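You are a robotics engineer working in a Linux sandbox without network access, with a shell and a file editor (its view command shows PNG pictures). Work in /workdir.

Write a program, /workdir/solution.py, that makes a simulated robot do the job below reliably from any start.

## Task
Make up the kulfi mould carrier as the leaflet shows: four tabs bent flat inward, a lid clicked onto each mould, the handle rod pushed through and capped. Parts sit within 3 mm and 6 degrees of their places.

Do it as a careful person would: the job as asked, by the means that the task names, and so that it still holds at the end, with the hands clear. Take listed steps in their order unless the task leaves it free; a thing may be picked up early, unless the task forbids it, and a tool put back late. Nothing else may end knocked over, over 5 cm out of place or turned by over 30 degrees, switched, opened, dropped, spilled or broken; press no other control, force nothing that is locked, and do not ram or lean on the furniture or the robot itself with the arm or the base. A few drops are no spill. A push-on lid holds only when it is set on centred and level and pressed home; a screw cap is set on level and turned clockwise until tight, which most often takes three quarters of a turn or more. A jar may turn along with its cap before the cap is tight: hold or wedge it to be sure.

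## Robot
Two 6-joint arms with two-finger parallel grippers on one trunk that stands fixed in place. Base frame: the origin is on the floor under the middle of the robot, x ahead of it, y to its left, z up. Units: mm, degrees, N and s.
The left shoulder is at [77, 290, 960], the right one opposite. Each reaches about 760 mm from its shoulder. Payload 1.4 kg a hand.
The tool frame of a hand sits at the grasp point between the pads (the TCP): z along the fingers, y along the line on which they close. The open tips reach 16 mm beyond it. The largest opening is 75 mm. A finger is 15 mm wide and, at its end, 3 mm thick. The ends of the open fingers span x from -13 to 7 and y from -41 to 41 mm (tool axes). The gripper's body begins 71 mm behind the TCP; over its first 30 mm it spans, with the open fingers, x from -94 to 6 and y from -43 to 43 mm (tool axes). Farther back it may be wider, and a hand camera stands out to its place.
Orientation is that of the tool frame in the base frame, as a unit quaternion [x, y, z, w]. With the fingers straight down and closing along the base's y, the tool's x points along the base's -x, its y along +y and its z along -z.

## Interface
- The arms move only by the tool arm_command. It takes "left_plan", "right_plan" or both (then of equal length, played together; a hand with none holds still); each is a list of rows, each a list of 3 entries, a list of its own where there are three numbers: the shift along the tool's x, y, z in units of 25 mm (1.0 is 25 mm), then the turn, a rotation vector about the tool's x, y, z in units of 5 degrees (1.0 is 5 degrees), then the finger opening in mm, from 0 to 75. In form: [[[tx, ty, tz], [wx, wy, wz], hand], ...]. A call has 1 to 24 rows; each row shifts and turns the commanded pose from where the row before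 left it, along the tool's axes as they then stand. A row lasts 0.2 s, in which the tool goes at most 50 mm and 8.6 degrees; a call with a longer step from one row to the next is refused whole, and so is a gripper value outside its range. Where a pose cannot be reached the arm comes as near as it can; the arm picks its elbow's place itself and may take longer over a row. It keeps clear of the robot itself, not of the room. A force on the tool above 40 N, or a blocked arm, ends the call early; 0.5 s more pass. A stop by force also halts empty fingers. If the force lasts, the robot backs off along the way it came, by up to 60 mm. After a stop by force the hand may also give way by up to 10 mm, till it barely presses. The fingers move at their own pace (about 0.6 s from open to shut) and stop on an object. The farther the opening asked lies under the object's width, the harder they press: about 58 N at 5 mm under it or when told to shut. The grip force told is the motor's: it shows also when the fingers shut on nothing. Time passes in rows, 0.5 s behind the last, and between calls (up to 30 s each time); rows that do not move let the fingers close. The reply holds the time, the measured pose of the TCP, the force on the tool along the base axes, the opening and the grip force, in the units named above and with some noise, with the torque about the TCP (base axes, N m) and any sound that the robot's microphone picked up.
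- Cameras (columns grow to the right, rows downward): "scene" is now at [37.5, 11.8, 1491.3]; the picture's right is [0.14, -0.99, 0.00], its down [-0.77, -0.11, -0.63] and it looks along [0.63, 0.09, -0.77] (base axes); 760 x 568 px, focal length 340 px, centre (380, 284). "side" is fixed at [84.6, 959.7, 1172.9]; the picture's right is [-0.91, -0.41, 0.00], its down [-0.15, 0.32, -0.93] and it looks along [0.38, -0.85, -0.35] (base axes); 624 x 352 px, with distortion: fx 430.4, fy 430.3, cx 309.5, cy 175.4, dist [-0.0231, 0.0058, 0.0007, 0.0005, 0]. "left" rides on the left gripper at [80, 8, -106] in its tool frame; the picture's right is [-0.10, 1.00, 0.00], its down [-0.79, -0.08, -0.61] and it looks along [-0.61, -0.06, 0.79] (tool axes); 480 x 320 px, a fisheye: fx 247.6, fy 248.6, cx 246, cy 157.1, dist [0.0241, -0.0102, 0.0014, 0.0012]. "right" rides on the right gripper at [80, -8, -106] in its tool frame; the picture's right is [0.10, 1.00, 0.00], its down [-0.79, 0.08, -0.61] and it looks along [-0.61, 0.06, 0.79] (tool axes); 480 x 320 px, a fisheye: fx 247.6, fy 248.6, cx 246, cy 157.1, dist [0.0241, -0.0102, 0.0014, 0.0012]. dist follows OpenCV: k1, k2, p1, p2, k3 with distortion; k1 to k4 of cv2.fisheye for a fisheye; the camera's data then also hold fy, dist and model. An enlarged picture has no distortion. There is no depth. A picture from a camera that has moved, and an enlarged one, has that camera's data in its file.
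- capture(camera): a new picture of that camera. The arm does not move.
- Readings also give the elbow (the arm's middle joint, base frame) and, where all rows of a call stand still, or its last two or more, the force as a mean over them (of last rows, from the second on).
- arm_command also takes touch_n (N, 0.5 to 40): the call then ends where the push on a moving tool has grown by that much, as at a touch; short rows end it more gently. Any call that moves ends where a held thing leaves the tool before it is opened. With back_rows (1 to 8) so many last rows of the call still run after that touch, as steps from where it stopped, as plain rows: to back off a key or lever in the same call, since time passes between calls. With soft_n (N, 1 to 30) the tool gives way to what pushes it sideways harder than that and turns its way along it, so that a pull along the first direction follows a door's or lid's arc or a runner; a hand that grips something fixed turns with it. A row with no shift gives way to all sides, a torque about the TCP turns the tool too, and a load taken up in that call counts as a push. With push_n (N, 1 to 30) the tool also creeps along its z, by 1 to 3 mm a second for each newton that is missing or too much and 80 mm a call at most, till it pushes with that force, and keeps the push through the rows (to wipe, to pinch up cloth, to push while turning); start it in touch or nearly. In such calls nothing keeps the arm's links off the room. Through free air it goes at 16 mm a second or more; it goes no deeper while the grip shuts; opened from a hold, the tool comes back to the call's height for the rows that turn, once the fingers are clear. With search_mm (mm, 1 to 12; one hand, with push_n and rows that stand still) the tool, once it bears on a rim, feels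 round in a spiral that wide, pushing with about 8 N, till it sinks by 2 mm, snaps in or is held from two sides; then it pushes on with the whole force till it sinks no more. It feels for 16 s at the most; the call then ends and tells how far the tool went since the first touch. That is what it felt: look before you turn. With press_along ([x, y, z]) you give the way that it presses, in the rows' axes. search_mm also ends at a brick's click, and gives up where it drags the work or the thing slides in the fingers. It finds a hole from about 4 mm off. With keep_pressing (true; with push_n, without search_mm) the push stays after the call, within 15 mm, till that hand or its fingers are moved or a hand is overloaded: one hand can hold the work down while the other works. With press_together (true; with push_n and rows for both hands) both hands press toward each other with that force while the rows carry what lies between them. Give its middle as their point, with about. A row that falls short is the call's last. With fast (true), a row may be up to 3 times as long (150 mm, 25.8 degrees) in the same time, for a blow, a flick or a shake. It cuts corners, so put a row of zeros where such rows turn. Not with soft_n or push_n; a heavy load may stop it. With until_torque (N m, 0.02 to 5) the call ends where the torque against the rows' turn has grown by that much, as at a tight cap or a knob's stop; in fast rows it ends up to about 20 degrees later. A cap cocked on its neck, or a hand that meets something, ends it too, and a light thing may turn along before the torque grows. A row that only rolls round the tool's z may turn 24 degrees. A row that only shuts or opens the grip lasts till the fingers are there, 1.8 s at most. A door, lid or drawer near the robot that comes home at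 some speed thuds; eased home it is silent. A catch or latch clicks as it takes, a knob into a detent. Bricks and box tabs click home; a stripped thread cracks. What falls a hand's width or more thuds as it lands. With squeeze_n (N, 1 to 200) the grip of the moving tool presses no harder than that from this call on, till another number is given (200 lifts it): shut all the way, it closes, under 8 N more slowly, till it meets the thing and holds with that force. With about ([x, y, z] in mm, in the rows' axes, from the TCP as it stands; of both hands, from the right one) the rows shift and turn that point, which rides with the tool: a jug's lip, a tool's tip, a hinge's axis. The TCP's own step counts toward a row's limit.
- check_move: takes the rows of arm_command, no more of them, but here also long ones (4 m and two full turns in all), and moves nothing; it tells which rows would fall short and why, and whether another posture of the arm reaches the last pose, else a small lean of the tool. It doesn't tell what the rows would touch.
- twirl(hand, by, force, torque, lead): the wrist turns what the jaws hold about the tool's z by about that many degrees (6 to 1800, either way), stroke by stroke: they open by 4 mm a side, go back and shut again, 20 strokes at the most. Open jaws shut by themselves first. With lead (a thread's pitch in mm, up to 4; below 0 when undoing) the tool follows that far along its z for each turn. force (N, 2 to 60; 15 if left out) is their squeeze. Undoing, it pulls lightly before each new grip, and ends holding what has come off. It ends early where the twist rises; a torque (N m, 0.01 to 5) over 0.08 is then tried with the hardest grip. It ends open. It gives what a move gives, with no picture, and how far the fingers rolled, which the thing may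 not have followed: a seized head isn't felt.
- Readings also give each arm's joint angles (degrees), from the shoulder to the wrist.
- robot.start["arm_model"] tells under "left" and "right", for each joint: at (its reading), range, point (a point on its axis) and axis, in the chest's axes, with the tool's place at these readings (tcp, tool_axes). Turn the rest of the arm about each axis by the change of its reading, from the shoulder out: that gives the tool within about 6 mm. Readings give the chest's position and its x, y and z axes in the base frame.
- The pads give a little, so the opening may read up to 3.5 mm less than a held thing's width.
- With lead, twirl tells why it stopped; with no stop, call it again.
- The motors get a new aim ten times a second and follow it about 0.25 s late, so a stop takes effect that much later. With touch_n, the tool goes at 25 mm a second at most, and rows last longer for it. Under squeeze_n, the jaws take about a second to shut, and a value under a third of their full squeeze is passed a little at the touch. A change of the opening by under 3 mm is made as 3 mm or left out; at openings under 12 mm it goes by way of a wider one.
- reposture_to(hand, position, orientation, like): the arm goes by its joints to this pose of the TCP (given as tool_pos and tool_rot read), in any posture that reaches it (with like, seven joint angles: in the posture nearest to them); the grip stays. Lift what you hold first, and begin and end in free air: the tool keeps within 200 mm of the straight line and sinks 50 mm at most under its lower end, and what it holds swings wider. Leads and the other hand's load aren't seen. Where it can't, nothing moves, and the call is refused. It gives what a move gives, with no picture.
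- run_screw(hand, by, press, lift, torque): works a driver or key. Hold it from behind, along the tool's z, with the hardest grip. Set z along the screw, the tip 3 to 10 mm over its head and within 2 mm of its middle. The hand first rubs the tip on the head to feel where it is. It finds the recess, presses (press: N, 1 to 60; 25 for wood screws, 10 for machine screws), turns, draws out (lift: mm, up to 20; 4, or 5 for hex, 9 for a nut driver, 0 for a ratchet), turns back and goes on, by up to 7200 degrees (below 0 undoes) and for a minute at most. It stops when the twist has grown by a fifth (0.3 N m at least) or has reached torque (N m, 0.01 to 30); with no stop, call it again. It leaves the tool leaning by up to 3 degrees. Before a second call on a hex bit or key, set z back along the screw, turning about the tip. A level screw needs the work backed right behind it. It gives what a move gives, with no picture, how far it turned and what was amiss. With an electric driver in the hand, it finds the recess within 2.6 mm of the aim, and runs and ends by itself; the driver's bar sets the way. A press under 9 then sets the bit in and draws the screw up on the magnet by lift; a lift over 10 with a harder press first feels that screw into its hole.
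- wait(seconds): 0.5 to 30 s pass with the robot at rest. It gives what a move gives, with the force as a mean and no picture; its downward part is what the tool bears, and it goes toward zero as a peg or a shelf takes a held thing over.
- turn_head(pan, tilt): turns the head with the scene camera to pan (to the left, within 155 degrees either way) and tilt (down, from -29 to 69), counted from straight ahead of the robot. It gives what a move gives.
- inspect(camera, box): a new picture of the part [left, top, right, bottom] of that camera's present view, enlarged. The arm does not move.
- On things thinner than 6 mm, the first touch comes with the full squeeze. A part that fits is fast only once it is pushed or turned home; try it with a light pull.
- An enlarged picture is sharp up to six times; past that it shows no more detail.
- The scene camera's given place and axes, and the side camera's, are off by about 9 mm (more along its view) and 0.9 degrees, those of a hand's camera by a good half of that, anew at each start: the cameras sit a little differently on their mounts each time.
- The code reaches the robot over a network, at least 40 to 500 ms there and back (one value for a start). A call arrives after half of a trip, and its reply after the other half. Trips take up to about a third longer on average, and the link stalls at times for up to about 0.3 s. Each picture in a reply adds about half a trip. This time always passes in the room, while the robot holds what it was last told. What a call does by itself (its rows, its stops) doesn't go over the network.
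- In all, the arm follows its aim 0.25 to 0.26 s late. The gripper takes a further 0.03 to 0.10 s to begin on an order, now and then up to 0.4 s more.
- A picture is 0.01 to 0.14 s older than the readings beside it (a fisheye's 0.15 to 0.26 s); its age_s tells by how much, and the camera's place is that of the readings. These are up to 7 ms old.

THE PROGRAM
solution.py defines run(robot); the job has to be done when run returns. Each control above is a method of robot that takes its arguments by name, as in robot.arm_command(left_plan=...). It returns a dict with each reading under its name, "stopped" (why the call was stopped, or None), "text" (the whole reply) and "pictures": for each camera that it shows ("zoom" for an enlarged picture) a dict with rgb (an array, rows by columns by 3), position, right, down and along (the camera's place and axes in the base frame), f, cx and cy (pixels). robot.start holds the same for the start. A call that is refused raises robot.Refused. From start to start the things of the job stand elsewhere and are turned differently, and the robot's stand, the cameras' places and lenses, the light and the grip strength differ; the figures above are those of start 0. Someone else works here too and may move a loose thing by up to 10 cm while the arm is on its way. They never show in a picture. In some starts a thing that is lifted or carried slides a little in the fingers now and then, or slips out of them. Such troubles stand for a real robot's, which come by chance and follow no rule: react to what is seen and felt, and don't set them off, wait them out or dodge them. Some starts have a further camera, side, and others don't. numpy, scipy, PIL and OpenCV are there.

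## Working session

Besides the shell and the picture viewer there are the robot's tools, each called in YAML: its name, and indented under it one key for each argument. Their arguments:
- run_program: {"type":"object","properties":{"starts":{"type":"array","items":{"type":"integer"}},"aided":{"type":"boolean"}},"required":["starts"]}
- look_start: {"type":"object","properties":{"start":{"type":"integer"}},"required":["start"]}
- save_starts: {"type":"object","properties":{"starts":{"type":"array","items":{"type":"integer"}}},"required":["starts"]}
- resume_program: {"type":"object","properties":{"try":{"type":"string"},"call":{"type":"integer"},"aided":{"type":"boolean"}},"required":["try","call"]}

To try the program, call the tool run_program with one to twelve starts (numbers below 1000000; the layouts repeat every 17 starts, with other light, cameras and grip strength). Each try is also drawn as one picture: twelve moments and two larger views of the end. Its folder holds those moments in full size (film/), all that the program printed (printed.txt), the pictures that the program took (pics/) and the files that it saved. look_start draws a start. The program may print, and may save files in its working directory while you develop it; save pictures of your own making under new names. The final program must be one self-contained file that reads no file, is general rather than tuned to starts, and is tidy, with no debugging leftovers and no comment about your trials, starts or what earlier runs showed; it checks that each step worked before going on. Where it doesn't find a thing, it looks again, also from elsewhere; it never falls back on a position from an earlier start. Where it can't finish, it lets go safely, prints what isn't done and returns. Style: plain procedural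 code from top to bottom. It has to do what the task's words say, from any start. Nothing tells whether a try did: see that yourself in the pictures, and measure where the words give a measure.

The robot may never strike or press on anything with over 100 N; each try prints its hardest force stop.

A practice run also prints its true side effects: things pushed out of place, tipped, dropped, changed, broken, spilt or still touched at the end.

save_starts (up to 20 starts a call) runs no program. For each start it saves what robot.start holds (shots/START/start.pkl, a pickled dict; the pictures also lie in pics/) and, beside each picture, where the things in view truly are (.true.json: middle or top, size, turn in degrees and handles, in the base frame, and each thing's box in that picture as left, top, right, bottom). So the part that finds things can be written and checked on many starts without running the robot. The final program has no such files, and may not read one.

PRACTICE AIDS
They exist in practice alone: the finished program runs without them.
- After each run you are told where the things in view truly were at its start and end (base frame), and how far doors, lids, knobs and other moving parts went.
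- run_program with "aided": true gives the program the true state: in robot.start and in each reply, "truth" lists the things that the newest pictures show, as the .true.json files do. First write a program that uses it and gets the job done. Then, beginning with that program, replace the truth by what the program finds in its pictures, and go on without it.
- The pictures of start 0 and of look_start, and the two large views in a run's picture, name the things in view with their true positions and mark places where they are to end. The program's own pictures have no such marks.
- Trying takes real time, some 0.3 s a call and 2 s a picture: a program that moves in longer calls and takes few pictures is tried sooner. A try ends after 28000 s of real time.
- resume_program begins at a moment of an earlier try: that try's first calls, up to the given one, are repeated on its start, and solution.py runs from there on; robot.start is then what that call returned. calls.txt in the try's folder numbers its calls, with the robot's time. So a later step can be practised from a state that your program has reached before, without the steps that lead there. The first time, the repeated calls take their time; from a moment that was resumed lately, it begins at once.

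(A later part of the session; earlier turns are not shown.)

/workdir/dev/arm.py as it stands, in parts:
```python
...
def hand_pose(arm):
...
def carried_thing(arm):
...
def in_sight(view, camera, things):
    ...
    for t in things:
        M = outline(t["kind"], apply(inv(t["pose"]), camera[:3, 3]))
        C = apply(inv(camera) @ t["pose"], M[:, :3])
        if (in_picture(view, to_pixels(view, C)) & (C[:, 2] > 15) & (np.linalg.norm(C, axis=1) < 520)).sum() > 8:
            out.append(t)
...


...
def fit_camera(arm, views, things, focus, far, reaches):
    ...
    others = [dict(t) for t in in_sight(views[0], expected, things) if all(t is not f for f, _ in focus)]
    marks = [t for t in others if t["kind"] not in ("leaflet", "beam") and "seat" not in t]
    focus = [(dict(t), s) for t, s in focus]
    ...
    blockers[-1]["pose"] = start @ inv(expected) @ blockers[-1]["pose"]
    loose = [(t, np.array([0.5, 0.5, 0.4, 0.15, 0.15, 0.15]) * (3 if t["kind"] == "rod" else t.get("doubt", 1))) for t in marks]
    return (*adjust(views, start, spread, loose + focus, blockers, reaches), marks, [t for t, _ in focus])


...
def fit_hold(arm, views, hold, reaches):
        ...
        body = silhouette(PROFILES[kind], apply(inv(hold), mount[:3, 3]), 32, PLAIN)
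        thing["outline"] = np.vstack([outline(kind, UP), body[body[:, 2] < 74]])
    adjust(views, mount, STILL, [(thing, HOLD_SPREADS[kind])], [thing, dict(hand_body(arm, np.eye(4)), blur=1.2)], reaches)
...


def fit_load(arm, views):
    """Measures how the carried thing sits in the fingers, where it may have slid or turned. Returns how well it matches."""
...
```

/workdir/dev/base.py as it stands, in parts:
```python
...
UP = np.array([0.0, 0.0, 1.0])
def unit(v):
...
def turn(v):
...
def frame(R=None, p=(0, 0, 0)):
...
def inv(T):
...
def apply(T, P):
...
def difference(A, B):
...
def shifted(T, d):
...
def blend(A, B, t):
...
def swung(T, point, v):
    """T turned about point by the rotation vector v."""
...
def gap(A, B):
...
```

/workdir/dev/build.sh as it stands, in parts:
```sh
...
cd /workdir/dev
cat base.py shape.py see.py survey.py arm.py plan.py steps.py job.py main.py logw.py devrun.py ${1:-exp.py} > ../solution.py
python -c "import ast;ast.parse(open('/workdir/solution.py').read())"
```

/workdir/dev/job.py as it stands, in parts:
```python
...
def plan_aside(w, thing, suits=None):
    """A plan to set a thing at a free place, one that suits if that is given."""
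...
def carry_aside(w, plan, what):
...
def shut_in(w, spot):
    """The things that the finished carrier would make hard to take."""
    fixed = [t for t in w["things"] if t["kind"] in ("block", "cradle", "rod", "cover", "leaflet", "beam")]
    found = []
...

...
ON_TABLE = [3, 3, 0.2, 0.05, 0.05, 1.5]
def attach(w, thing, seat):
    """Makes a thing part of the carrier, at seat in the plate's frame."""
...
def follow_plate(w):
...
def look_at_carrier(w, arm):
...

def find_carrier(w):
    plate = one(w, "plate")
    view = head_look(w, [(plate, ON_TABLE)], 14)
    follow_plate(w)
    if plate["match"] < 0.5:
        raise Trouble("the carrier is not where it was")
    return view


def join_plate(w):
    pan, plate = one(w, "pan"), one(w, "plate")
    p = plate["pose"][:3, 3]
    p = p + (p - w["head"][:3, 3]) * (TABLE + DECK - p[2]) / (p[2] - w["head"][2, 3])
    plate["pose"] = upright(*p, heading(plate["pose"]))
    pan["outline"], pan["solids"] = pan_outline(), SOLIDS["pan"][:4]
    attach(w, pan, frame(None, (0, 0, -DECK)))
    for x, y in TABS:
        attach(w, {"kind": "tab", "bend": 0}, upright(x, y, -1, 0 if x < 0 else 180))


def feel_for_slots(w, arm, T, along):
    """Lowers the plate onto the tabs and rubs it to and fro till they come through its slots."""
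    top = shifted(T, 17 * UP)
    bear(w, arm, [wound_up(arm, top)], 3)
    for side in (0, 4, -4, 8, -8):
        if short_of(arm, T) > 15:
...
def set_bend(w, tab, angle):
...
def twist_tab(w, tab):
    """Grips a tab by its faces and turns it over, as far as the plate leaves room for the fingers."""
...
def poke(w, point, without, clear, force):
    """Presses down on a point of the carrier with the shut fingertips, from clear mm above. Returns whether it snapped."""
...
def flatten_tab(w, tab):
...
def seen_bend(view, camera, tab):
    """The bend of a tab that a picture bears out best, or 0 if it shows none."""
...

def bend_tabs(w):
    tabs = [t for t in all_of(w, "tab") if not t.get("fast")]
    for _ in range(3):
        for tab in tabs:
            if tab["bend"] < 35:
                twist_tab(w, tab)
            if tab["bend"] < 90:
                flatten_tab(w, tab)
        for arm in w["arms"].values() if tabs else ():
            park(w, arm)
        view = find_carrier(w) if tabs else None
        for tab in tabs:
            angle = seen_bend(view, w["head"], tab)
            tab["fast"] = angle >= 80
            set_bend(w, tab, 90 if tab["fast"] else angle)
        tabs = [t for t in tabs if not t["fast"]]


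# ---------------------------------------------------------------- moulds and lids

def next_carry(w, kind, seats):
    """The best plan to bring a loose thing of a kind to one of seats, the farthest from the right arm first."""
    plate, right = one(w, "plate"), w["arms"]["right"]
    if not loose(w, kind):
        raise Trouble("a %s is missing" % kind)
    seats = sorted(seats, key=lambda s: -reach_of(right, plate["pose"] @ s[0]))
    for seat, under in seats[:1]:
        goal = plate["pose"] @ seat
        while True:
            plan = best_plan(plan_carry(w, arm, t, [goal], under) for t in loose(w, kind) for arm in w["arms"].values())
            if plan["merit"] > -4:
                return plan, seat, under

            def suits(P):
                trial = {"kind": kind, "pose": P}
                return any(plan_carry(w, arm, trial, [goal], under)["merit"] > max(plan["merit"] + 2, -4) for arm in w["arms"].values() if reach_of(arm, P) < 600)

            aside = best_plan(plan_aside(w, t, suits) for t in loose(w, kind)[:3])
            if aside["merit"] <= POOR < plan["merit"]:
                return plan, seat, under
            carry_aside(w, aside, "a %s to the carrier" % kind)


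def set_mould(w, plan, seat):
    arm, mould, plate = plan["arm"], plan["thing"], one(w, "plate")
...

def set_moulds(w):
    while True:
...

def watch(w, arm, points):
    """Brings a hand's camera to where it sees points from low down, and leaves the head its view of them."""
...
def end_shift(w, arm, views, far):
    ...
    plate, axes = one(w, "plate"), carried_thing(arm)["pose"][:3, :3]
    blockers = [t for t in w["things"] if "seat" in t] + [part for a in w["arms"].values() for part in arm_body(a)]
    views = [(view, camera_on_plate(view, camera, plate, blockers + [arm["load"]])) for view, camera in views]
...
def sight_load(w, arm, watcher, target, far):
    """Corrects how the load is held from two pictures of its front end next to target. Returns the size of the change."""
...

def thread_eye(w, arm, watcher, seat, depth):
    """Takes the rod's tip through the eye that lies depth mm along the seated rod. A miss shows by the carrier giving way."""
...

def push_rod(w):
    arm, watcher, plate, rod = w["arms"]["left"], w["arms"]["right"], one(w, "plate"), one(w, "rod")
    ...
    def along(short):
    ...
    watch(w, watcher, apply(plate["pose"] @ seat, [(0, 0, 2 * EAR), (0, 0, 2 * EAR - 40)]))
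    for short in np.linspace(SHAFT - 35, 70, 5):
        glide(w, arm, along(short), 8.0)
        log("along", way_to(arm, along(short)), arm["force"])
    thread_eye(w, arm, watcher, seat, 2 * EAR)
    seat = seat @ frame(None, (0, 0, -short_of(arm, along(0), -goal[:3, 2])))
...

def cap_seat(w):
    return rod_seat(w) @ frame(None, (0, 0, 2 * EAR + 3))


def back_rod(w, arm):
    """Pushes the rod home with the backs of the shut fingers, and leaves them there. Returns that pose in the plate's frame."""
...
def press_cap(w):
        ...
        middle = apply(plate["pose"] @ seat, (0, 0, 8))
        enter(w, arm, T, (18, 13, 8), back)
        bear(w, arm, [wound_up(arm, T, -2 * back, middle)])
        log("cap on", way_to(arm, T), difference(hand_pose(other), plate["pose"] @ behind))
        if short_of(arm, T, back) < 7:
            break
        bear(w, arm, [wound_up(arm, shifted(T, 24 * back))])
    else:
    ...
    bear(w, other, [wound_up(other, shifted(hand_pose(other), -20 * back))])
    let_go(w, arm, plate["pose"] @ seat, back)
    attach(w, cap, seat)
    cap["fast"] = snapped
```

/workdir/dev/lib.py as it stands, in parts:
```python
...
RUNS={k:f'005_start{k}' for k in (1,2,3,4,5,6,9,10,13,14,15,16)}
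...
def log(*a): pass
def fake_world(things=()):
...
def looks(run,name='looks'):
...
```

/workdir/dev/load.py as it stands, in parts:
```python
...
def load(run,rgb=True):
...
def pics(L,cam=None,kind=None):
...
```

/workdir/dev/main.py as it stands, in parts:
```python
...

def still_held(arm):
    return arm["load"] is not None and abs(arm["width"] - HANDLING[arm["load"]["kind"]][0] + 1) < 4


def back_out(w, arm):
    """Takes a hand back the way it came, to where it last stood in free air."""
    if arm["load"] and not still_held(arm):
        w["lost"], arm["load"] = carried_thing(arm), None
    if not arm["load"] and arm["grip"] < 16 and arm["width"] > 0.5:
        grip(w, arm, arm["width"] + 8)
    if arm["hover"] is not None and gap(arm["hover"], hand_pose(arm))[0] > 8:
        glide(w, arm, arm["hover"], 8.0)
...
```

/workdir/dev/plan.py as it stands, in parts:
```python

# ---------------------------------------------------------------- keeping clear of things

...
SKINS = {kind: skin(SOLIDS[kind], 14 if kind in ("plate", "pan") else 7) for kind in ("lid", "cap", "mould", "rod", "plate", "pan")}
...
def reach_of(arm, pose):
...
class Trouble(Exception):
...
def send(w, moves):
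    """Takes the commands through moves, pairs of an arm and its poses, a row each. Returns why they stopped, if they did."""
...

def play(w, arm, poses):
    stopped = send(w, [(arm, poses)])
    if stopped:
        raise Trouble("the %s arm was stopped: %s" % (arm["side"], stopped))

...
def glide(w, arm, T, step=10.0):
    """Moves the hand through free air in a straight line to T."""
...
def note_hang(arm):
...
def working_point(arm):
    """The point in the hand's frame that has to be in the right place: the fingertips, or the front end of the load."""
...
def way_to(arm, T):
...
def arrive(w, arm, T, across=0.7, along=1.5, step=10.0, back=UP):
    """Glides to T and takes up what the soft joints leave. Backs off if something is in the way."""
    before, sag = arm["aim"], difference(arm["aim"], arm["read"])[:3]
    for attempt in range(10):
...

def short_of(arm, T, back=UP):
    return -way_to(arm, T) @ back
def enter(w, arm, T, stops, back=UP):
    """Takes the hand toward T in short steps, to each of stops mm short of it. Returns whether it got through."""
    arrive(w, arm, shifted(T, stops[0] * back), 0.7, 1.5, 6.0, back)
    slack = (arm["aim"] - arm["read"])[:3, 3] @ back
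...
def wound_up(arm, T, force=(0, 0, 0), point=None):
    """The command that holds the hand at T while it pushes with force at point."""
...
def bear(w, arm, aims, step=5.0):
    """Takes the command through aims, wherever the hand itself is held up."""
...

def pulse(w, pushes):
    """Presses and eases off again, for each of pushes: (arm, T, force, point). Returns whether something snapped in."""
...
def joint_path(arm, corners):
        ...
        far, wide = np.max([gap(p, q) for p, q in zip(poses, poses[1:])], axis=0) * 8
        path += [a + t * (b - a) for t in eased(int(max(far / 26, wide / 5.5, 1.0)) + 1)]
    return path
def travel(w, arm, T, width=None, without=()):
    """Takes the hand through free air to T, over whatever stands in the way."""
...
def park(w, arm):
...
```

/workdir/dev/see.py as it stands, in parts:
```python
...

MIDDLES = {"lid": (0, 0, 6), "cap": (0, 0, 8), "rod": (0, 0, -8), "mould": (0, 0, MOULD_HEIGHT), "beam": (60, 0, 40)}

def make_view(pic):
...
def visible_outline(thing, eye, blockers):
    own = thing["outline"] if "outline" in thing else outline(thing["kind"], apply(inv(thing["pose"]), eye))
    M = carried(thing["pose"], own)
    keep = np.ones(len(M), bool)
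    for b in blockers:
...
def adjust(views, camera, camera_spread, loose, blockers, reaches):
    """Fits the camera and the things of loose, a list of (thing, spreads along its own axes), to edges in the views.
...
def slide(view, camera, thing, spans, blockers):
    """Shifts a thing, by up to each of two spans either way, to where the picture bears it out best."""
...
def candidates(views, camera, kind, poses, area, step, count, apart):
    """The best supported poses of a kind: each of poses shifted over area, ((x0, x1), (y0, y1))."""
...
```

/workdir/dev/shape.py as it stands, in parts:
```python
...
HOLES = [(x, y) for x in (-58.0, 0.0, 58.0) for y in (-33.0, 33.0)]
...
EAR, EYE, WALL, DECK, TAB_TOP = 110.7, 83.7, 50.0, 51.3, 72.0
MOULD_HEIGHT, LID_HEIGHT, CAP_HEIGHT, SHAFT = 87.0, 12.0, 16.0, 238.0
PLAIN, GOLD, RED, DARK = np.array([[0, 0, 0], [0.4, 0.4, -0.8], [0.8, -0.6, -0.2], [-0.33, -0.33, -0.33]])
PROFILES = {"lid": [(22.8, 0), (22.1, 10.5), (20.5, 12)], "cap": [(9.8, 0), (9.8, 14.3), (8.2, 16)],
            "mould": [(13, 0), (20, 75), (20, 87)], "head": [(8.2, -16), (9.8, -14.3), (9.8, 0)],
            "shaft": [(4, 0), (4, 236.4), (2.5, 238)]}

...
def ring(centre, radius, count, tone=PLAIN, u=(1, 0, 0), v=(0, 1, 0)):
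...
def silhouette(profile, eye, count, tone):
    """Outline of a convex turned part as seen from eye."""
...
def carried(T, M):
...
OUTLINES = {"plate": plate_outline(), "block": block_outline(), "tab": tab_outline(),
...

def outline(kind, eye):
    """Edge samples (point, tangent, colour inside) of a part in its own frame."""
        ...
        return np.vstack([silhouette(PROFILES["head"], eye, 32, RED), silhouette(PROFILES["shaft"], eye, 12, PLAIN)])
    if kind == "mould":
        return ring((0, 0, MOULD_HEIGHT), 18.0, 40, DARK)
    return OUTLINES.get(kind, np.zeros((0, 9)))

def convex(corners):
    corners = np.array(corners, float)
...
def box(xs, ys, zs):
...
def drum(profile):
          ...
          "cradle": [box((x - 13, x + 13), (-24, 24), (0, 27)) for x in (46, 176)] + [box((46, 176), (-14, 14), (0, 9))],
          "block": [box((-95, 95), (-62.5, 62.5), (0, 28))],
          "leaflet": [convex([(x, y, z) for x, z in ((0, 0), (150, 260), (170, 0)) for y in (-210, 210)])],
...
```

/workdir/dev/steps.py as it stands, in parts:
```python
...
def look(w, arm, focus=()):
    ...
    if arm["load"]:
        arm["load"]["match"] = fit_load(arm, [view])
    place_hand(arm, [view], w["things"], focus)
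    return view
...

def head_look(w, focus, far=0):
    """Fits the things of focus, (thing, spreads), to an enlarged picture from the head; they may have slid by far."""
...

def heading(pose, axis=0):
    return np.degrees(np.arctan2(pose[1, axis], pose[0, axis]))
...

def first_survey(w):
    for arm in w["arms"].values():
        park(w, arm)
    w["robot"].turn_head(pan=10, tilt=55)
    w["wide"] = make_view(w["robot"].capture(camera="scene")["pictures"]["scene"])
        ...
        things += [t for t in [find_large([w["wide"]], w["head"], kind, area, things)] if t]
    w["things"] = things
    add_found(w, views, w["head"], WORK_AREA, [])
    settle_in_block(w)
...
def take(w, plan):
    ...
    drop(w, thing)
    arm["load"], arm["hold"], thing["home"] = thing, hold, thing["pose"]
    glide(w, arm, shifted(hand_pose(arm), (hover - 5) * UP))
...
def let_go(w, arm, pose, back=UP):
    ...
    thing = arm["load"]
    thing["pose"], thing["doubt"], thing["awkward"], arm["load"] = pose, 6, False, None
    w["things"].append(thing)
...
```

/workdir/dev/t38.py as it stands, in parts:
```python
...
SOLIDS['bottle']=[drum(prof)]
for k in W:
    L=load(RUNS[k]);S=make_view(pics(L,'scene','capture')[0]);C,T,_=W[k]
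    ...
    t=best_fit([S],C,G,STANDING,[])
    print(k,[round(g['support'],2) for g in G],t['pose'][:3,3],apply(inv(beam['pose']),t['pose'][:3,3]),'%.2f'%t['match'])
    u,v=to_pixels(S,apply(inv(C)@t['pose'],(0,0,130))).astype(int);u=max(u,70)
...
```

View /workdir/dev/a.png

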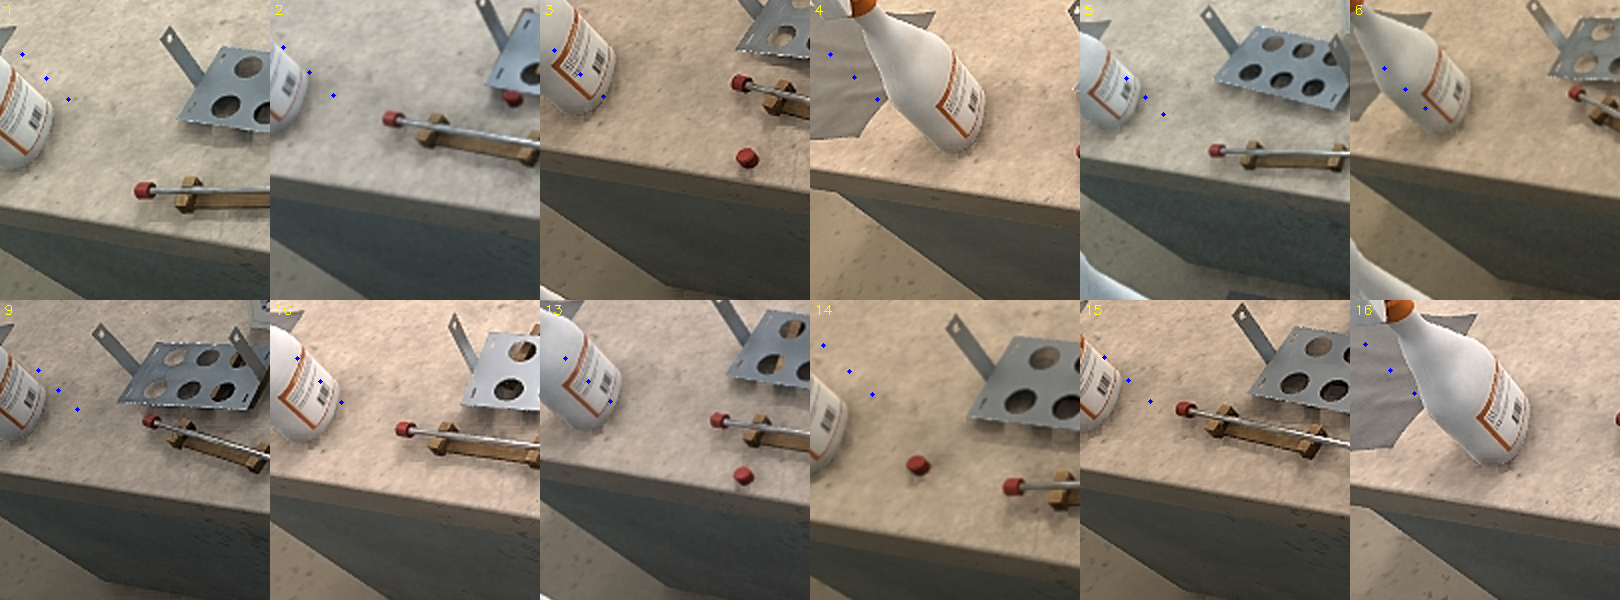

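```bash
cd /workdir/dev; python - <<'E'
s=open('shape.py').read()
s=s.replace('''            "shaft": [(4, 0), (4, 236.4), (2.5, 238)]}''','''            "shaft": [(4, 0), (4, 236.4), (2.5, 238)], "bottle": [(40, 3), (43, 110), (16, 205)]}''')
s=s.replace('''    if kind == "mould":
        return ring(''','''    if kind == "bottle":
        return silhouette(PROFILES["bottle"], eye, 24, PLAIN)
    if kind == "mould":
        return ring(''')
s=s.replace('''          "block": [box(''','''          "bottle": [drum([(50, 0), (50, 200), (65, 230), (65, 290)])],
          "block": [box(''')
open('shape.py','w').write(s)
s=open('see.py').read()
s=s.replace('''"beam": (60, 0, 40)}''','''"beam": (60, 0, 40),
           "bottle": (0, 0, 90)}''')
open('see.py','w').write(s)
s=open('t38.py').read()
import re
s=re.sub(r"prof=.*?for k in W:","for k in W:",s,flags=re.S)
s=s.replace("round(g['support'],2)","round(float(g['support']),2)")
open('t38.py','w').write(s)
E
python t38.py
```

```text
1 [0.36, 0.3, 0.28, 0.28] [304.   819.58 760.  ] [-169.81 1211.82   -0.  ] 0.51
2 [0.39, 0.28, 0.23, 0.23] [330.33 825.75 760.  ] [-182.54 1171.59    0.  ] 0.46
3 [0.41, 0.31, 0.24, 0.24] [432.71 745.96 760.  ] [-104.54 1135.85    0.  ] 0.65
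4 [0.39, 0.26, 0.24, 0.21] [417.78 609.18 760.  ] [-101.38 1148.39   -0.  ] 0.56
5 [0.41, 0.34, 0.32, 0.31] [428.57 801.9  760.  ] [-100.33 1143.84    0.  ] 0.53
6 [0.41, 0.29, 0.25] [ 318.17 1003.75  760.  ] [-215.97 1456.08   -0.  ] 0.65
9 [0.39, 0.29, 0.26] [407.29 805.8  760.  ] [-105.07 1142.36    0.  ] 0.50
10 [0.4, 0.28, 0.24] [412.78 762.66 760.  ] [ -97.65 1151.48   -0.  ] 0.49
13 [0.39, 0.32, 0.26] [430.36 753.1  760.  ] [ -92.43 1151.79    0.  ] 0.47
14 [0.34, 0.26, 0.22, 0.2] [356.15 743.53 760.  ] [-105.3  1139.64   -0.  ] 0.41
15 [0.39, 0.28, 0.25, 0.23] [418.46 803.54 760.  ] [ -94.74 1146.55    0.  ] 0.49
16 [0.37, 0.26, 0.24] [398.65 597.87 760.  ] [ -99.36 1148.91   -0.  ] 0.53
```

View /workdir/dev/a.png

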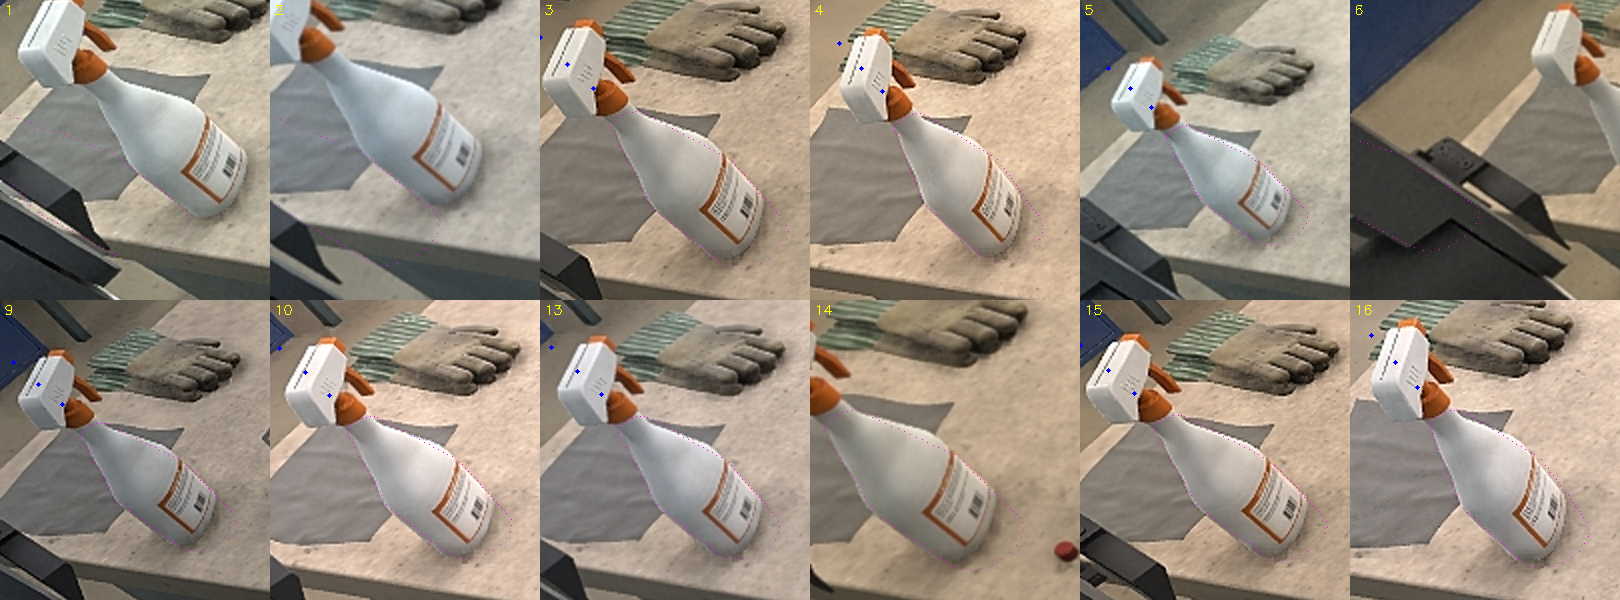

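```bash
cd /workdir/dev; cat > t40.py <<'E'
from lib import *
W=pickle.load(open('world.pkl','rb'))
D=[]
for k in W:
    S=make_view(pics(load(RUNS[k]),'scene','capture')[0]);C,T,_=W[k]
    beam=[t for t in T if t['kind']=='beam'][0];D.append((S,C,beam))
def score(p,show=False):
    PROFILES['bottle']=[(p[0],3),(p[1],p[2]),(p[3],p[4])];m=[]
    for S,C,beam in D:
        t={'kind':'bottle','pose':beam['pose']@frame(None,(-100+p[5]*.6,1147+p[5],0))}
        adjust([S],C,STILL,[(t,STANDING)],[],[8,6,4,3,2]);m.append(t['match'])
    if show: print(np.array(m))
    return np.mean(m)
p=np.array([38,43,100,16,190,15.]);best=score(p)
for it in range(3):
    for i,d in enumerate((2,2,8,2,8,8)):
        for s in (-1,1):
            while True:
                q=p.copy();q[i]+=s*d;v=score(q)
                if v>best+0.002: best,p=v,q
                else: break
print(p,best);score(p,True)
for S,C,beam in D:
    G=candidates([S],C,'bottle',[upright(0,0)],((330,700),(500,950)),6,3,30);print([round(float(g['support']),2) for g in G],apply(inv(beam['pose']),G[0]['pose'][:3,3]).round(),end=' ')
E
python t40.py
```

```text
[ 46.  43. 100.  10. 198.  15.] 0.7306201550387597
[0.7  0.77 0.78 0.62 0.76 0.69 0.87 0.76 0.79 0.7  0.79 0.56]
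[0.42, 0.3] [ -95. 1163.   -0.] [0.41, 0.31] [ -93. 1165.    0.] [0.43, 0.31, 0.24] [ -88. 1166.    0.] [0.39, 0.32, 0.22] [ -93. 1159.   -0.] [0.42, 0.35, 0.3] [ -85. 1172.    0.] [0.42, 0.33, 0.25] [ -86. 1164.   -0.] [0.42, 0.33] [ -92. 1167.    0.] [0.41, 0.33] [ -91. 1171.   -0.] [0.43, 0.36, 0.24] [ -85. 1169.   -0.] [0.4, 0.31, 0.21] [ -96. 1166.   -0.] [0.43, 0.32] [ -88. 1167.    0.] [0.38, 0.24] [ -90. 1165.   -0.] 
```

```bash
cd /workdir/dev
python - <<'E'
def sub(f,old,new,n=1):
    s=open(f).read(); assert s.count(old)>=1,(f,old); assert n==0 or s.count(old)==n,(f,old,s.count(old)); open(f,'w').write(s.replace(old,new))
sub('shape.py','"bottle": [(40, 3), (43, 110), (16, 205)]','"bottle": [(46, 3), (43, 100), (10, 198)]')
sub('shape.py','drum([(50, 0), (50, 200), (65, 230), (65, 290)])','drum([(48, 0), (60, 230), (60, 300)])')
s=open('shape.py').read()
a=s.index('def outline(kind, eye):');b=s.index('def convex(')
s=s[:a]+'''MOUTH = ring((0, 0, MOULD_HEIGHT), 18.0, 40, DARK)


def lying(thing):
    return abs(thing["pose"][2, 2]) < 0.7


def outline(thing, eye):
    """Edge samples (point, tangent, colour inside) of a part in its own frame, as seen from eye."""
    kind, eye = thing["kind"], apply(inv(thing["pose"]), eye)
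    if "outline" in thing:
        return thing["outline"]
    if kind == "rod":
        return np.vstack([silhouette(PROFILES["head"], eye, 32, RED), silhouette(PROFILES["shaft"], eye, 12, PLAIN)])
    if kind == "mould" and not lying(thing):
        return MOUTH
    if kind in PROFILES:
        return silhouette(PROFILES[kind], eye, 48 if kind == "lid" else 32, {"lid": GOLD, "cap": RED}.get(kind, PLAIN))
    return OUTLINES.get(kind, np.zeros((0, 9)))


'''+s[b:]
open('shape.py','w').write(s)
sub('see.py','''    own = thing["outline"] if "outline" in thing else outline(thing["kind"], apply(inv(thing["pose"]), eye))
    M = carried(thing["pose"], own)
''','''    M = carried(thing["pose"], outline(thing, eye))
''')
sub('arm.py','''        M = outline(t["kind"], apply(inv(t["pose"]), camera[:3, 3]))
        C = apply(inv(camera) @ t["pose"], M[:, :3])
''','''        C = apply(inv(camera) @ t["pose"], outline(t, camera[:3, 3])[:, :3])
''')
sub('arm.py','np.vstack([outline(kind, UP), body','np.vstack([MOUTH, body')
sub('arm.py','not in ("leaflet", "beam") and "seat"','not in ("leaflet", "beam", "bottle") and "seat"')
sub('arm.py','(3 if t["kind"] == "rod" else t.get("doubt", 1))','(3 if lying(t) else t.get("doubt", 1))')
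sub('steps.py','''    w["things"] = things
''','''    bottles = candidates([w["wide"]], w["head"], "bottle", [upright(0, 0)], ((330, 700), (500, 950)), 6, 1, 30)
    w["things"] = things + [t for t in bottles if t["support"] > 0.3]
''')
sub('job.py','("block", "cradle", "rod", "cover", "leaflet", "beam")','("block", "cradle", "rod", "cover", "leaflet", "beam", "bottle")')

# arrive
s=open('plan.py').read()
a=s.index('    before, sag = arm["aim"]');b=s.index('def short_of')
s=s[:a]+'''    before, sag, leeway = arm["aim"], difference(arm["aim"], arm["read"])[:3], 8.0
    for attempt in range(9):
        way, ease = way_to(arm, T), 1 + max(0, attempt - 2) / 5
        askew = gap(T, hand_pose(arm))[1] > ease * max(0.6, across / 2)
        if np.linalg.norm(np.cross(way, back)) < ease * across and abs(way @ back) < ease * along and not askew:
            break
        glide(w, arm, T if not attempt else blend(hand_pose(arm), T, 0.8) if askew else shifted(hand_pose(arm), 0.75 * way), step)
        if np.linalg.norm(difference(arm["aim"], arm["read"])[:3] - sag) > 15:
            leeway = 3.0
            break
    if np.linalg.norm(way_to(arm, T)) > leeway + along:
        bear(w, arm, [before], 10.0)
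        raise Trouble("something is in the way of the %s hand" % arm["side"])
    note_hang(arm)


'''+s[b:]
open('plan.py','w').write(s)
sub('plan.py','0.7, 1.5, 6.0, back)','0.7, 2.5, 6.0, back)')
sub('plan.py','far / 26, wide / 5.5','far / 31, wide / 6.2')
sub('plan.py','''def play(w, arm, poses):
    stopped = send(w, [(arm, poses)])
    if stopped:
''','''def still_held(arm):
    load = arm["load"]
    return load is not None and abs(arm["width"] - HANDLING[load["kind"]][0] + 1) < 4.5 and load.get("in sight", True)


def play(w, arm, poses):
    stopped = send(w, [(arm, poses)])
    if arm["load"] and not still_held(arm):
        raise Trouble("the %s has slipped out of the fingers" % arm["load"]["kind"])
    if stopped:
''')
sub('plan.py','''def pulse(w, pushes):''','''def feel_round(w, arm, T, point, back):
    """Bears lightly on the rim that holds the hand up short of T, and feels round in a spiral for the way in."""
    rest, u = shifted(T, (short_of(arm, T, back) - 2) * back), unit(np.cross(back, T[:3, 1]))
    turns = [(1.5 + k / 5, 0.75 * k) for k in range(19)] + [(0, 0)]
    play(w, arm, [wound_up(arm, shifted(rest, r * (np.cos(a) * u + np.sin(a) * np.cross(back, u))), -1.5 * back, point) for r, a in turns])


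def pulse(w, pushes):''')
sub('steps.py','''        arm["load"]["match"] = fit_load(arm, [view])
''','''        arm["load"]["in sight"] = fit_load(arm, [view]) > 0.4 or HANDLING[arm["load"]["kind"]][0] > 5
        if not still_held(arm):
            raise Trouble("the %s has slipped out of the fingers" % arm["load"]["kind"])
''')
sub('steps.py','''    arm["load"], arm["hold"], thing["home"] = thing, hold, thing["pose"]''','''    arm["load"], arm["hold"], thing["home"], thing["in sight"] = thing, hold, thing["pose"], True''')
sub('steps.py','''    thing["pose"], thing["doubt"], thing["awkward"], arm["load"] = pose, 6, False, None''','''    thing["pose"], thing["doubt"], thing["awkward"], arm["load"] = pose, 6, False, None''')
sub('main.py','''def still_held(arm):
    return arm["load"] is not None and abs(arm["width"] - HANDLING[arm["load"]["kind"]][0] + 1) < 4


''','')
E
grep -n "outline(" *.py | grep -v "^t[0-9]\|fit0\|ba.py" | cut -c1-140
```

```text
arm.py:71:    fingers = [{"kind": "finger", "pose": np.eye(4), "outline": finger_outline(s, arm["width"]),
arm.py:89:        C = apply(inv(camera) @ t["pose"], outline(t, camera[:3, 3])[:, :3])
arm.py:102:        support = sum(scan(view, tried, t, shifts, far / 8, blockers) * min(len(visible_outline(t, tried[:3, 3], blockers)), 120)
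job.py:144:    pan["outline"], pan["solids"] = pan_outline(), SOLIDS["pan"][:4]
lib.py:10:        M=visible_outline(t,camera[:3,3],things if blockers is None else blockers)
see.py:40:def visible_outline(thing, eye, blockers):
see.py:41:    M = carried(thing["pose"], outline(thing, eye))
see.py:98:            M = visible_outline(thing, camera[:3, 3], blockers)
see.py:148:    M = visible_outline(probe, camera[:3, 3], [probe, *blockers])
shape.py:46:def plate_outline():
shape.py:60:def pan_outline():
shape.py:71:def tab_outline():
shape.py:78:def block_outline():
shape.py:93:OUTLINES = {"plate": plate_outline(), "block": block_outline(), "tab": tab_outline(),
shape.py:97:OUTLINES["pan"] = np.vstack([pan_outline()] + [carried(frame(None, (x, y, WALL)), tab_outline()) for x, y in TABS])
shape.py:107:def outline(thing, eye):
shape.py:169:def finger_outline(s, width):
```

```bash
cd /workdir/dev; cat > edit.py <<'E'
def sub(f,old,new,n=1):
    s=open(f).read(); assert s.count(old)>=1,(f,old); assert n==0 or s.count(old)==n,(f,old,s.count(old)); open(f,'w').write(s.replace(old,new))
def swap(f,start,end,new):
    s=open(f).read();a=s.index(start);b=s.index(end,a+1) if end else len(s);open(f,'w').write(s[:a]+new+s[b:])
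E
python - <<'E'
from edit import *
swap('job.py','def find_carrier(w):','def join_plate','''def find_carrier(w):
    """Finds the carrier from the head, near its place or else farther off. Returns the picture."""
    plate = one(w, "plate")
    last = plate["pose"]
    view = head_look(w, [(plate, ON_TABLE)], 14)
    if plate["match"] < 0.6:
        wide = head_zoom(w, np.vstack([apply(last, SKINS["plate"][:, :3]) + d for d in ((110, 110, 0), (-110, -110, 0))]))
        poses = [upright(0, 0, last[2, 3], heading(last) + a) for a in range(-32, 33, 4)]
        tried = []
        for guess in candidates([wide], w["head"], "plate", poses, around(last, 120), 3, 6, 10):
            plate["pose"] = guess["pose"]
            follow_plate(w)
            adjust([wide], w["head"], STILL, [(plate, ON_TABLE)], w["things"] + in_the_way(w), (6, 4, 3, 2, 1.5))
            tried.append((plate["match"] * min(plate["seen"], 100), plate["pose"]))
        plate["pose"] = max(tried, key=lambda t: t[0])[1]
        follow_plate(w)
        view = head_look(w, [(plate, ON_TABLE)])
    plate["pose"] = plate["pose"] if plate["match"] > 0.5 else last
    follow_plate(w)
    if plate["match"] <= 0.5:
        raise Trouble("the carrier is not to be seen")
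    return view


''')
swap('steps.py','def head_look(','def heading','''def in_the_way(w):
    """The arms and what they carry, which hide things from the head."""
    return [part for arm in w["arms"].values() for part in arm_body(arm) + ([carried_thing(arm)] if arm["load"] else [])]


def head_look(w, focus, far=0):
    """Fits the things of focus, (thing, spreads), to an enlarged picture from the head; they may have slid by far."""
    blockers = w["things"] + in_the_way(w)
    points = np.vstack([apply(t["pose"], SKINS[t["kind"]][:, :3]) for t, _ in focus])
    view = head_zoom(w, np.vstack([points + d for d in (-12 - far / 2, 12 + far / 2)]))
    for thing, _ in focus if far else ():
        slide(view, w["head"], thing, far * np.eye(3)[:2], [b for b in blockers if b is not thing])
    adjust([view], w["head"], STILL, focus, blockers, (6, 4, 3, 2, 1.5, 1, 1))
    return view


def park_both(w):
    for arm in w["arms"].values():
        park(w, arm)


''')
sub('steps.py','''def first_survey(w):
    for arm in w["arms"].values():
        park(w, arm)
''','''def first_survey(w):
    park_both(w)
''')
swap('job.py','def bend_tabs(w):','# ------','''def bend_tabs(w):
    for _ in range(3):
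        tabs = [t for t in all_of(w, "tab") if not t.get("fast")]
        if not tabs:
            return
        for tab in tabs:
            if tab["bend"] < 35:
                twist_tab(w, tab)
            if tab["bend"] < 90:
                flatten_tab(w, tab)
        park_both(w)
        view = find_carrier(w)
        for tab in tabs:
            angle = seen_bend(view, w["head"], tab)
            tab["fast"] = angle >= 80
            set_bend(w, tab, 90 if tab["fast"] else angle)


# ---------------------------------------------------------------- what sits on the carrier

MOULD_SEATS = [frame(None, (x, y, 2 - DECK)) for x, y in HOLES]
LID_SEATS = [frame(None, (x, y, 79 - DECK)) for x, y in HOLES]


def rod_seat(w):
    """Where the rod ends up in the plate's frame, with its head to the left."""
    s = np.sign(one(w, "plate")["pose"][1, 0])
    return frame(turn([0, 0, 90 + 90 * s]) @ turn([0, 90, 0]), (s * (EAR + 1), 0, EYE))


def cap_seat(w):
    return rod_seat(w) @ frame(None, (0, 0, 2 * EAR + 3))


def seated(w, kind, seat):
    return next((t for t in all_of(w, kind) if "seat" in t and gap(t["seat"], seat)[0] < 22), None)


def seen_at(w, view, kind, seat):
    """The seat, near the given one, at which a picture from the head shows a part of a kind, or None."""
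    plate, known = one(w, "plate"), seated(w, kind, seat)
    thing = {"kind": kind, "pose": plate["pose"] @ (known["seat"] if known else seat)}
    blockers = [t for t in w["things"] if "seat" in t and t is not known] + [plate] + in_the_way(w)
    level = kind in ("rod", "cap")
    spread = [0.3, 1.5, 6, 0.5, 0.1, 0.1] if level else [1.5, 1.5, 0.3, 0.5, 0.5, 0.1]
    thing["pose"] = thing["pose"] @ frame(turn([0, 0, np.degrees(np.arctan2(-thing["pose"][2, 1], -thing["pose"][2, 0])) * level]))
    adjust([view], w["head"], STILL, [(thing, spread)], blockers, (6, 4, 3, 2, 1.5, 1) if level else (3, 2, 1.5, 1))
    off = apply(inv(plate["pose"] @ seat), thing["pose"][:3, 3])
    shown = thing["match"] > 0.5 and np.hypot(*off[:2]) < 3.5 and (kind == "rod" or has_its_colour([view], w["head"], thing, blockers))
    log("seat", kind, shown, "%.2f/%d" % (thing["match"], thing["seen"]), off)
    return (known["seat"] if known and not level else seat @ frame(None, (0, 0, off[2] * level))) if shown else None


def review(w):
    """Checks from the head which parts sit on the carrier. Returns the kinds of those that were wrongly thought to."""
    park_both(w)
    view, gone = find_carrier(w), []
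    places = [("rod", rod_seat(w)), ("cap", cap_seat(w))] + [("lid", s) for s in LID_SEATS] + [("mould", s) for s in MOULD_SEATS]
    for kind, seat in places:
        known = seated(w, kind, seat)
        covered = kind == "mould" and seated(w, "lid", shifted(seat, 77 * UP))
        if (known or missing(w, kind) > 0) and not covered:
            shown = seen_at(w, view, kind, seat)
            if shown is not None:
                attach(w, known or {"kind": kind, "fast": False}, shown)
            elif known:
                drop(w, known)
                gone.append(kind)
    return gone


def confirm(w):
    for kind in review(w):
        raise Trouble("a %s is not on the carrier" % kind)


''')
swap('job.py','def next_carry(','def set_mould(','''def next_carry(w, kind, seats):
    """A plan to bring a loose thing of a kind to the one of seats that is farthest from the right arm."""
    plate, right = one(w, "plate"), w["arms"]["right"]
    if not loose(w, kind):
        raise Trouble("a %s is missing" % kind)
    seat = max(seats, key=lambda s: reach_of(right, plate["pose"] @ s))
    goal, under = plate["pose"] @ seat, [seated(w, "mould", shifted(seat, -77 * UP))]
    for _ in range(3):
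        plan = best_plan(plan_carry(w, arm, t, [goal], under) for t in loose(w, kind) for arm in w["arms"].values())
        if plan["merit"] > -4:
            return plan

        def suits(P):
            arms = [arm for arm in w["arms"].values() if reach_of(arm, P) < 600]
            return any(plan_carry(w, arm, {"kind": kind, "pose": P}, [goal], under)["merit"] > max(plan["merit"] + 2, -4) for arm in arms)

        aside = best_plan(plan_aside(w, t, suits) for t in loose(w, kind)[:3])
        if aside["merit"] <= POOR < plan["merit"]:
            return plan
        carry_aside(w, aside, "a %s to the carrier" % kind)
    raise Trouble("no way to bring a %s to the carrier" % kind)


''')
sub('job.py','def set_mould(w, plan, seat):','def set_mould(w, plan):')
swap('job.py','def set_moulds(w):','def watch(','''def empty_seats(w, kind, seats):
    return [s for s in seats if not seated(w, kind, s)]


def set_moulds(w):
    while empty_seats(w, "mould", MOULD_SEATS):
        set_mould(w, next_carry(w, "mould", empty_seats(w, "mould", MOULD_SEATS)))
        if not empty_seats(w, "mould", MOULD_SEATS):
            confirm(w)


def press_lid(w, plan):
    arm, lid, plate = plan["arm"], plan["thing"], one(w, "plate")
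    seat = inv(plate["pose"]) @ plan["goal"]
    take(w, plan)
    travel(w, arm, shifted(hand_for(arm, plate["pose"] @ seat), 35 * UP))
    w["heard"] = ""
    for _ in range(4):
        look_at_carrier(w, arm)
        T, middle = hand_for(arm, plate["pose"] @ seat), apply(plate["pose"] @ seat, (0, 0, 6))
        enter(w, arm, T, (15, 10, 6))
        if bear_in(w, arm, T, middle, UP, 4):
            break
        bear(w, arm, [wound_up(arm, shifted(T, 28 * UP))])
    else:
        raise Trouble("a lid does not go onto its mould")
    lid["fast"] = any(pulse(w, [(arm, T, -force * UP, middle)]) for force in (21, 25))
    log("lid pressed", lid["fast"], difference(hand_pose(arm), T))
    let_go(w, arm, plate["pose"] @ seat)
    attach(w, lid, seat)


def press_lids(w):
    while empty_seats(w, "lid", LID_SEATS):
        press_lid(w, next_carry(w, "lid", empty_seats(w, "lid", LID_SEATS)))
        if not empty_seats(w, "lid", LID_SEATS):
            confirm(w)
    for lid in all_of(w, "lid"):
        if not lid["fast"] and not lid.get("poked"):
            lid["fast"] = any(poke(w, apply(lid["pose"], (0, 0, LID_HEIGHT)), [lid], 12, force) for force in (28, 34))
            lid["poked"] = True


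# ---------------------------------------------------------------- the rod and its cap

''')
sub('job.py','''def cap_seat(w):
    return rod_seat(w) @ frame(None, (0, 0, 2 * EAR + 3))


def back_rod''','def back_rod')
sub('plan.py','''def pulse(w, pushes):''','''def bear_in(w, arm, T, point, back, within):
    """Bears the load lightly toward T, feeling for the way if it is held up. Returns whether it came within so many mm."""
    bear(w, arm, [wound_up(arm, T, -2.5 * back, point)])
    log("bear in", way_to(arm, T))
    if short_of(arm, T, back) > within:
        feel_round(w, arm, T, point, back)
        bear(w, arm, [wound_up(arm, T, -2.5 * back, point)])
        log("felt round", way_to(arm, T))
    return short_of(arm, T, back) <= within


def pulse(w, pushes):''')
swap('job.py','def thread_eye(','def push_rod','''def steer_rod(w, arm, T, pivot, across, step):
    """Takes the rod's tip to where it is with the hand at T, by sliding the rod through pivot and turning it there."""
    for attempt in range(6):
        axis, way = carried_thing(arm)["pose"][:3, 2], way_to(arm, T)
        if np.linalg.norm(np.cross(axis, way)) < across * (1 + attempt / 5) and abs(way @ axis) < 2.5:
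            return
        swing = np.degrees(np.cross(axis, way)) / np.linalg.norm(apply(T, working_point(arm)) - pivot)
        glide(w, arm, shifted(swung(hand_pose(arm), pivot, swing * (0.8 if attempt else 1)), (way @ axis) * axis), step)


def slide_rod(w, arm, far, step):
    glide(w, arm, shifted(hand_pose(arm), far * carried_thing(arm)["pose"][:3, 2]), step)


def thread_eye(w, arm, watcher, seat, depth):
    """Takes the rod's tip through the eye that lies depth mm along the seated rod. A miss shows by the carrier giving way."""
    plate, target = one(w, "plate"), apply(seat, (0, 0, depth))

    def line_up():
        return hand_for(arm, plate["pose"] @ seat @ frame(None, (0, 0, depth - SHAFT))), -(plate["pose"] @ seat)[:3, 2]

    def stop_short(short, across):
        T, back = line_up()
        if depth:
            steer_rod(w, arm, shifted(T, short * back), (plate["pose"] @ seat)[:3, 3], across, 6.0)
        else:
            arrive(w, arm, shifted(T, short * back), across, 1 + across, 6.0, back)

    find_carrier(w)
    for _ in range(8):
        for far in (12 if depth else 30, 12, 12):
            stop_short(25, 2.0)
            if sight_load(w, arm, watcher, target, far) < 4:
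                break
        stop_short(4.5, 0.9)
        log("before eye", way_to(arm, line_up()[0]), arm["force"])
        slide_rod(w, arm, short_of(arm, *line_up()) + 11, 2.5)
        find_carrier(w)
        if short_of(arm, *line_up()) < -4:
            sight_load(w, arm, watcher, target, 3)
        log("eye", way_to(arm, line_up()[0]), arm["force"])
        if short_of(arm, *line_up()) < -2.5:
            return
        slide_rod(w, arm, short_of(arm, *line_up()) - 22, 5.0)
        find_carrier(w)
    raise Trouble("the rod does not go through an eye")


''')
sub('job.py','''    for short in np.linspace(SHAFT - 35, 70, 5):
        glide(w, arm, along(short), 8.0)
        log("along", way_to(arm, along(short)), arm["force"])
''','''    for short in (195, 155, 115):
        glide(w, arm, along(short), 8.0)
        log("along", way_to(arm, along(short)), arm["force"])
    steer_rod(w, arm, along(75), (plate["pose"] @ seat)[:3, 3], 3.0, 8.0)
''')
sub('job.py','''        enter(w, arm, T, (18, 13, 8), back)
        bear(w, arm, [wound_up(arm, T, -2 * back, middle)])
        log("cap on", way_to(arm, T), difference(hand_pose(other), plate["pose"] @ behind))
        if short_of(arm, T, back) < 7:
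            break
''','''        enter(w, arm, T, (19, 13, 8), back)
        if bear_in(w, arm, T, middle, back, 7):
            break
''')
sub('job.py','''    let_go(w, arm, plate["pose"] @ seat, back)
    attach(w, cap, seat)
    cap["fast"] = snapped
''','''    if not snapped:
        raise Trouble("the cap does not click onto the rod")
    let_go(w, arm, plate["pose"] @ seat, back)
    attach(w, cap, seat)
    cap["fast"] = True
    confirm(w)
''')
sub('job.py','[t for t in w["things"] if "seat" in t] + [part for a in w["arms"].values() for part in arm_body(a)]','[t for t in w["things"] if "seat" in t] + [part for a in w["arms"].values() for part in arm_body(a)]')
E
cat > t41.py <<'E'
from lib import *
import lib
lib.log=print
for run,n0 in (('026_start1',408),('026_start2',453),('026_start1',726),('026_start2',708)):
    L=load(run);P={p['n']:p for p in pics(L,'scene','inspect')};H=looks(run,'heads')
    n,head,things,_=max((h for h in H if h[0]<=n0),key=lambda h:h[0])
    w=fake_world(things);w['head']=head;w['things']=[t for t in things if t['kind'] not in('rod','cap')];view=make_view(P[n0]);plate=one(w,'plate')
    slide(view,head,plate,14*np.eye(3)[:2],[]);follow_plate(w)
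    adjust([view],head,STILL,[(plate,ON_TABLE)],w['things'],(6,4,3,2,1.5,1,1));follow_plate(w);print(run,n0,plate['match'])
    for kind,seat in [("rod", rod_seat(w)), ("cap", cap_seat(w))] + [("lid", s) for s in LID_SEATS] + [("mould", s) for s in MOULD_SEATS]:
        if kind=='mould' and seated(w,'lid',shifted(seat,77*UP)): continue
        print(int(bool(seated(w,kind,seat))),end=' ');r=seen_at(w,view,kind,seat)
        if r is not None and kind=='rod': attach(w,{'kind':'rod'},r)
E
python t41.py
```

```text
026_start1 408 0.9323671497584541
0 seat rod False 0.41/91 [-0.07  2.75  0.02]
0 seat cap False 0.04/23 [ 0.   -0.18  2.17]
0 seat lid False 0.04/51 [ 2.91 -0.5  -0.05]
0 seat lid False 0.00/54 [0. 0. 0.]
0 seat lid False 0.00/54 [ 2.19 -0.41 -0.03]
0 seat lid False 0.00/54 [ 0.79 -0.46 -0.02]
0 seat lid False 0.11/54 [ 0.46 -2.38 -0.06]
0 seat lid False 0.00/54 [0. 0. 0.]
1 seat mould True 1.00/40 [-0.66  1.43  0.19]
1 seat mould True 1.00/40 [-0.1   0.53  0.14]
1 seat mould True 1.00/40 [-1.47  0.3   0.17]
1 seat mould True 1.00/40 [-1.08  0.4   0.15]
1 seat mould True 1.00/40 [0.14 2.58 0.21]
1 seat mould True 1.00/40 [0.5  0.5  0.14]
026_start2 453 0.8995215311004785
0 seat rod False 0.37/91 [-0.05  1.96  0.1 ]
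0 seat cap False 0.42/12 [-0.    0.04 -0.39]
1 seat lid True 0.98/54 [-0.31  0.37 -0.1 ]
1 seat lid True 0.98/54 [-0.59 -0.7  -0.12]
1 seat lid True 0.96/54 [-0.41 -1.03 -0.15]
1 seat lid True 0.94/54 [-0.86 -1.01 -0.09]
0 seat lid False 0.04/52 [-1.76 -0.77 -0.01]
0 seat lid False 0.09/54 [-0.6  -2.85 -0.08]
1 seat mould True 1.00/40 [0.72 0.85 0.16]
1 seat mould True 1.00/40 [0.51 2.14 0.18]
026_start1 726 0.9186602870813397
0 seat rod True 0.98/98 [ 0.22 -0.33  0.03]
0 seat cap True 1.00/29 [-0.01 -0.24 -0.68]
1 seat lid True 1.00/54 [-0.67 -0.07 -0.05]
1 seat lid True 0.98/45 [-1.45  0.01 -0.  ]
1 seat lid True 1.00/54 [-0.34 -0.43 -0.06]
1 seat lid True 1.00/44 [-1.43 -0.32 -0.02]
1 seat lid True 1.00/54 [ 1.24  0.44 -0.07]
1 seat lid True 0.98/44 [-1.14 -0.66 -0.06]
026_start2 708 0.8995215311004785
0 seat rod True 0.95/97 [ 0.26 -0.65  0.07]
0 seat cap True 1.00/30 [-0.01  0.17 -0.72]
1 seat lid True 0.98/54 [-1.36  0.38 -0.01]
1 seat lid True 0.96/45 [-1.2  -0.37 -0.03]
1 seat lid True 0.91/54 [-1.22 -0.69 -0.08]
1 seat lid True 0.93/44 [-1.22 -0.76 -0.05]
1 seat lid True 0.96/54 [ 0.09 -1.15 -0.11]
1 seat lid True 0.98/44 [ 0.6  -0.45 -0.04]
```

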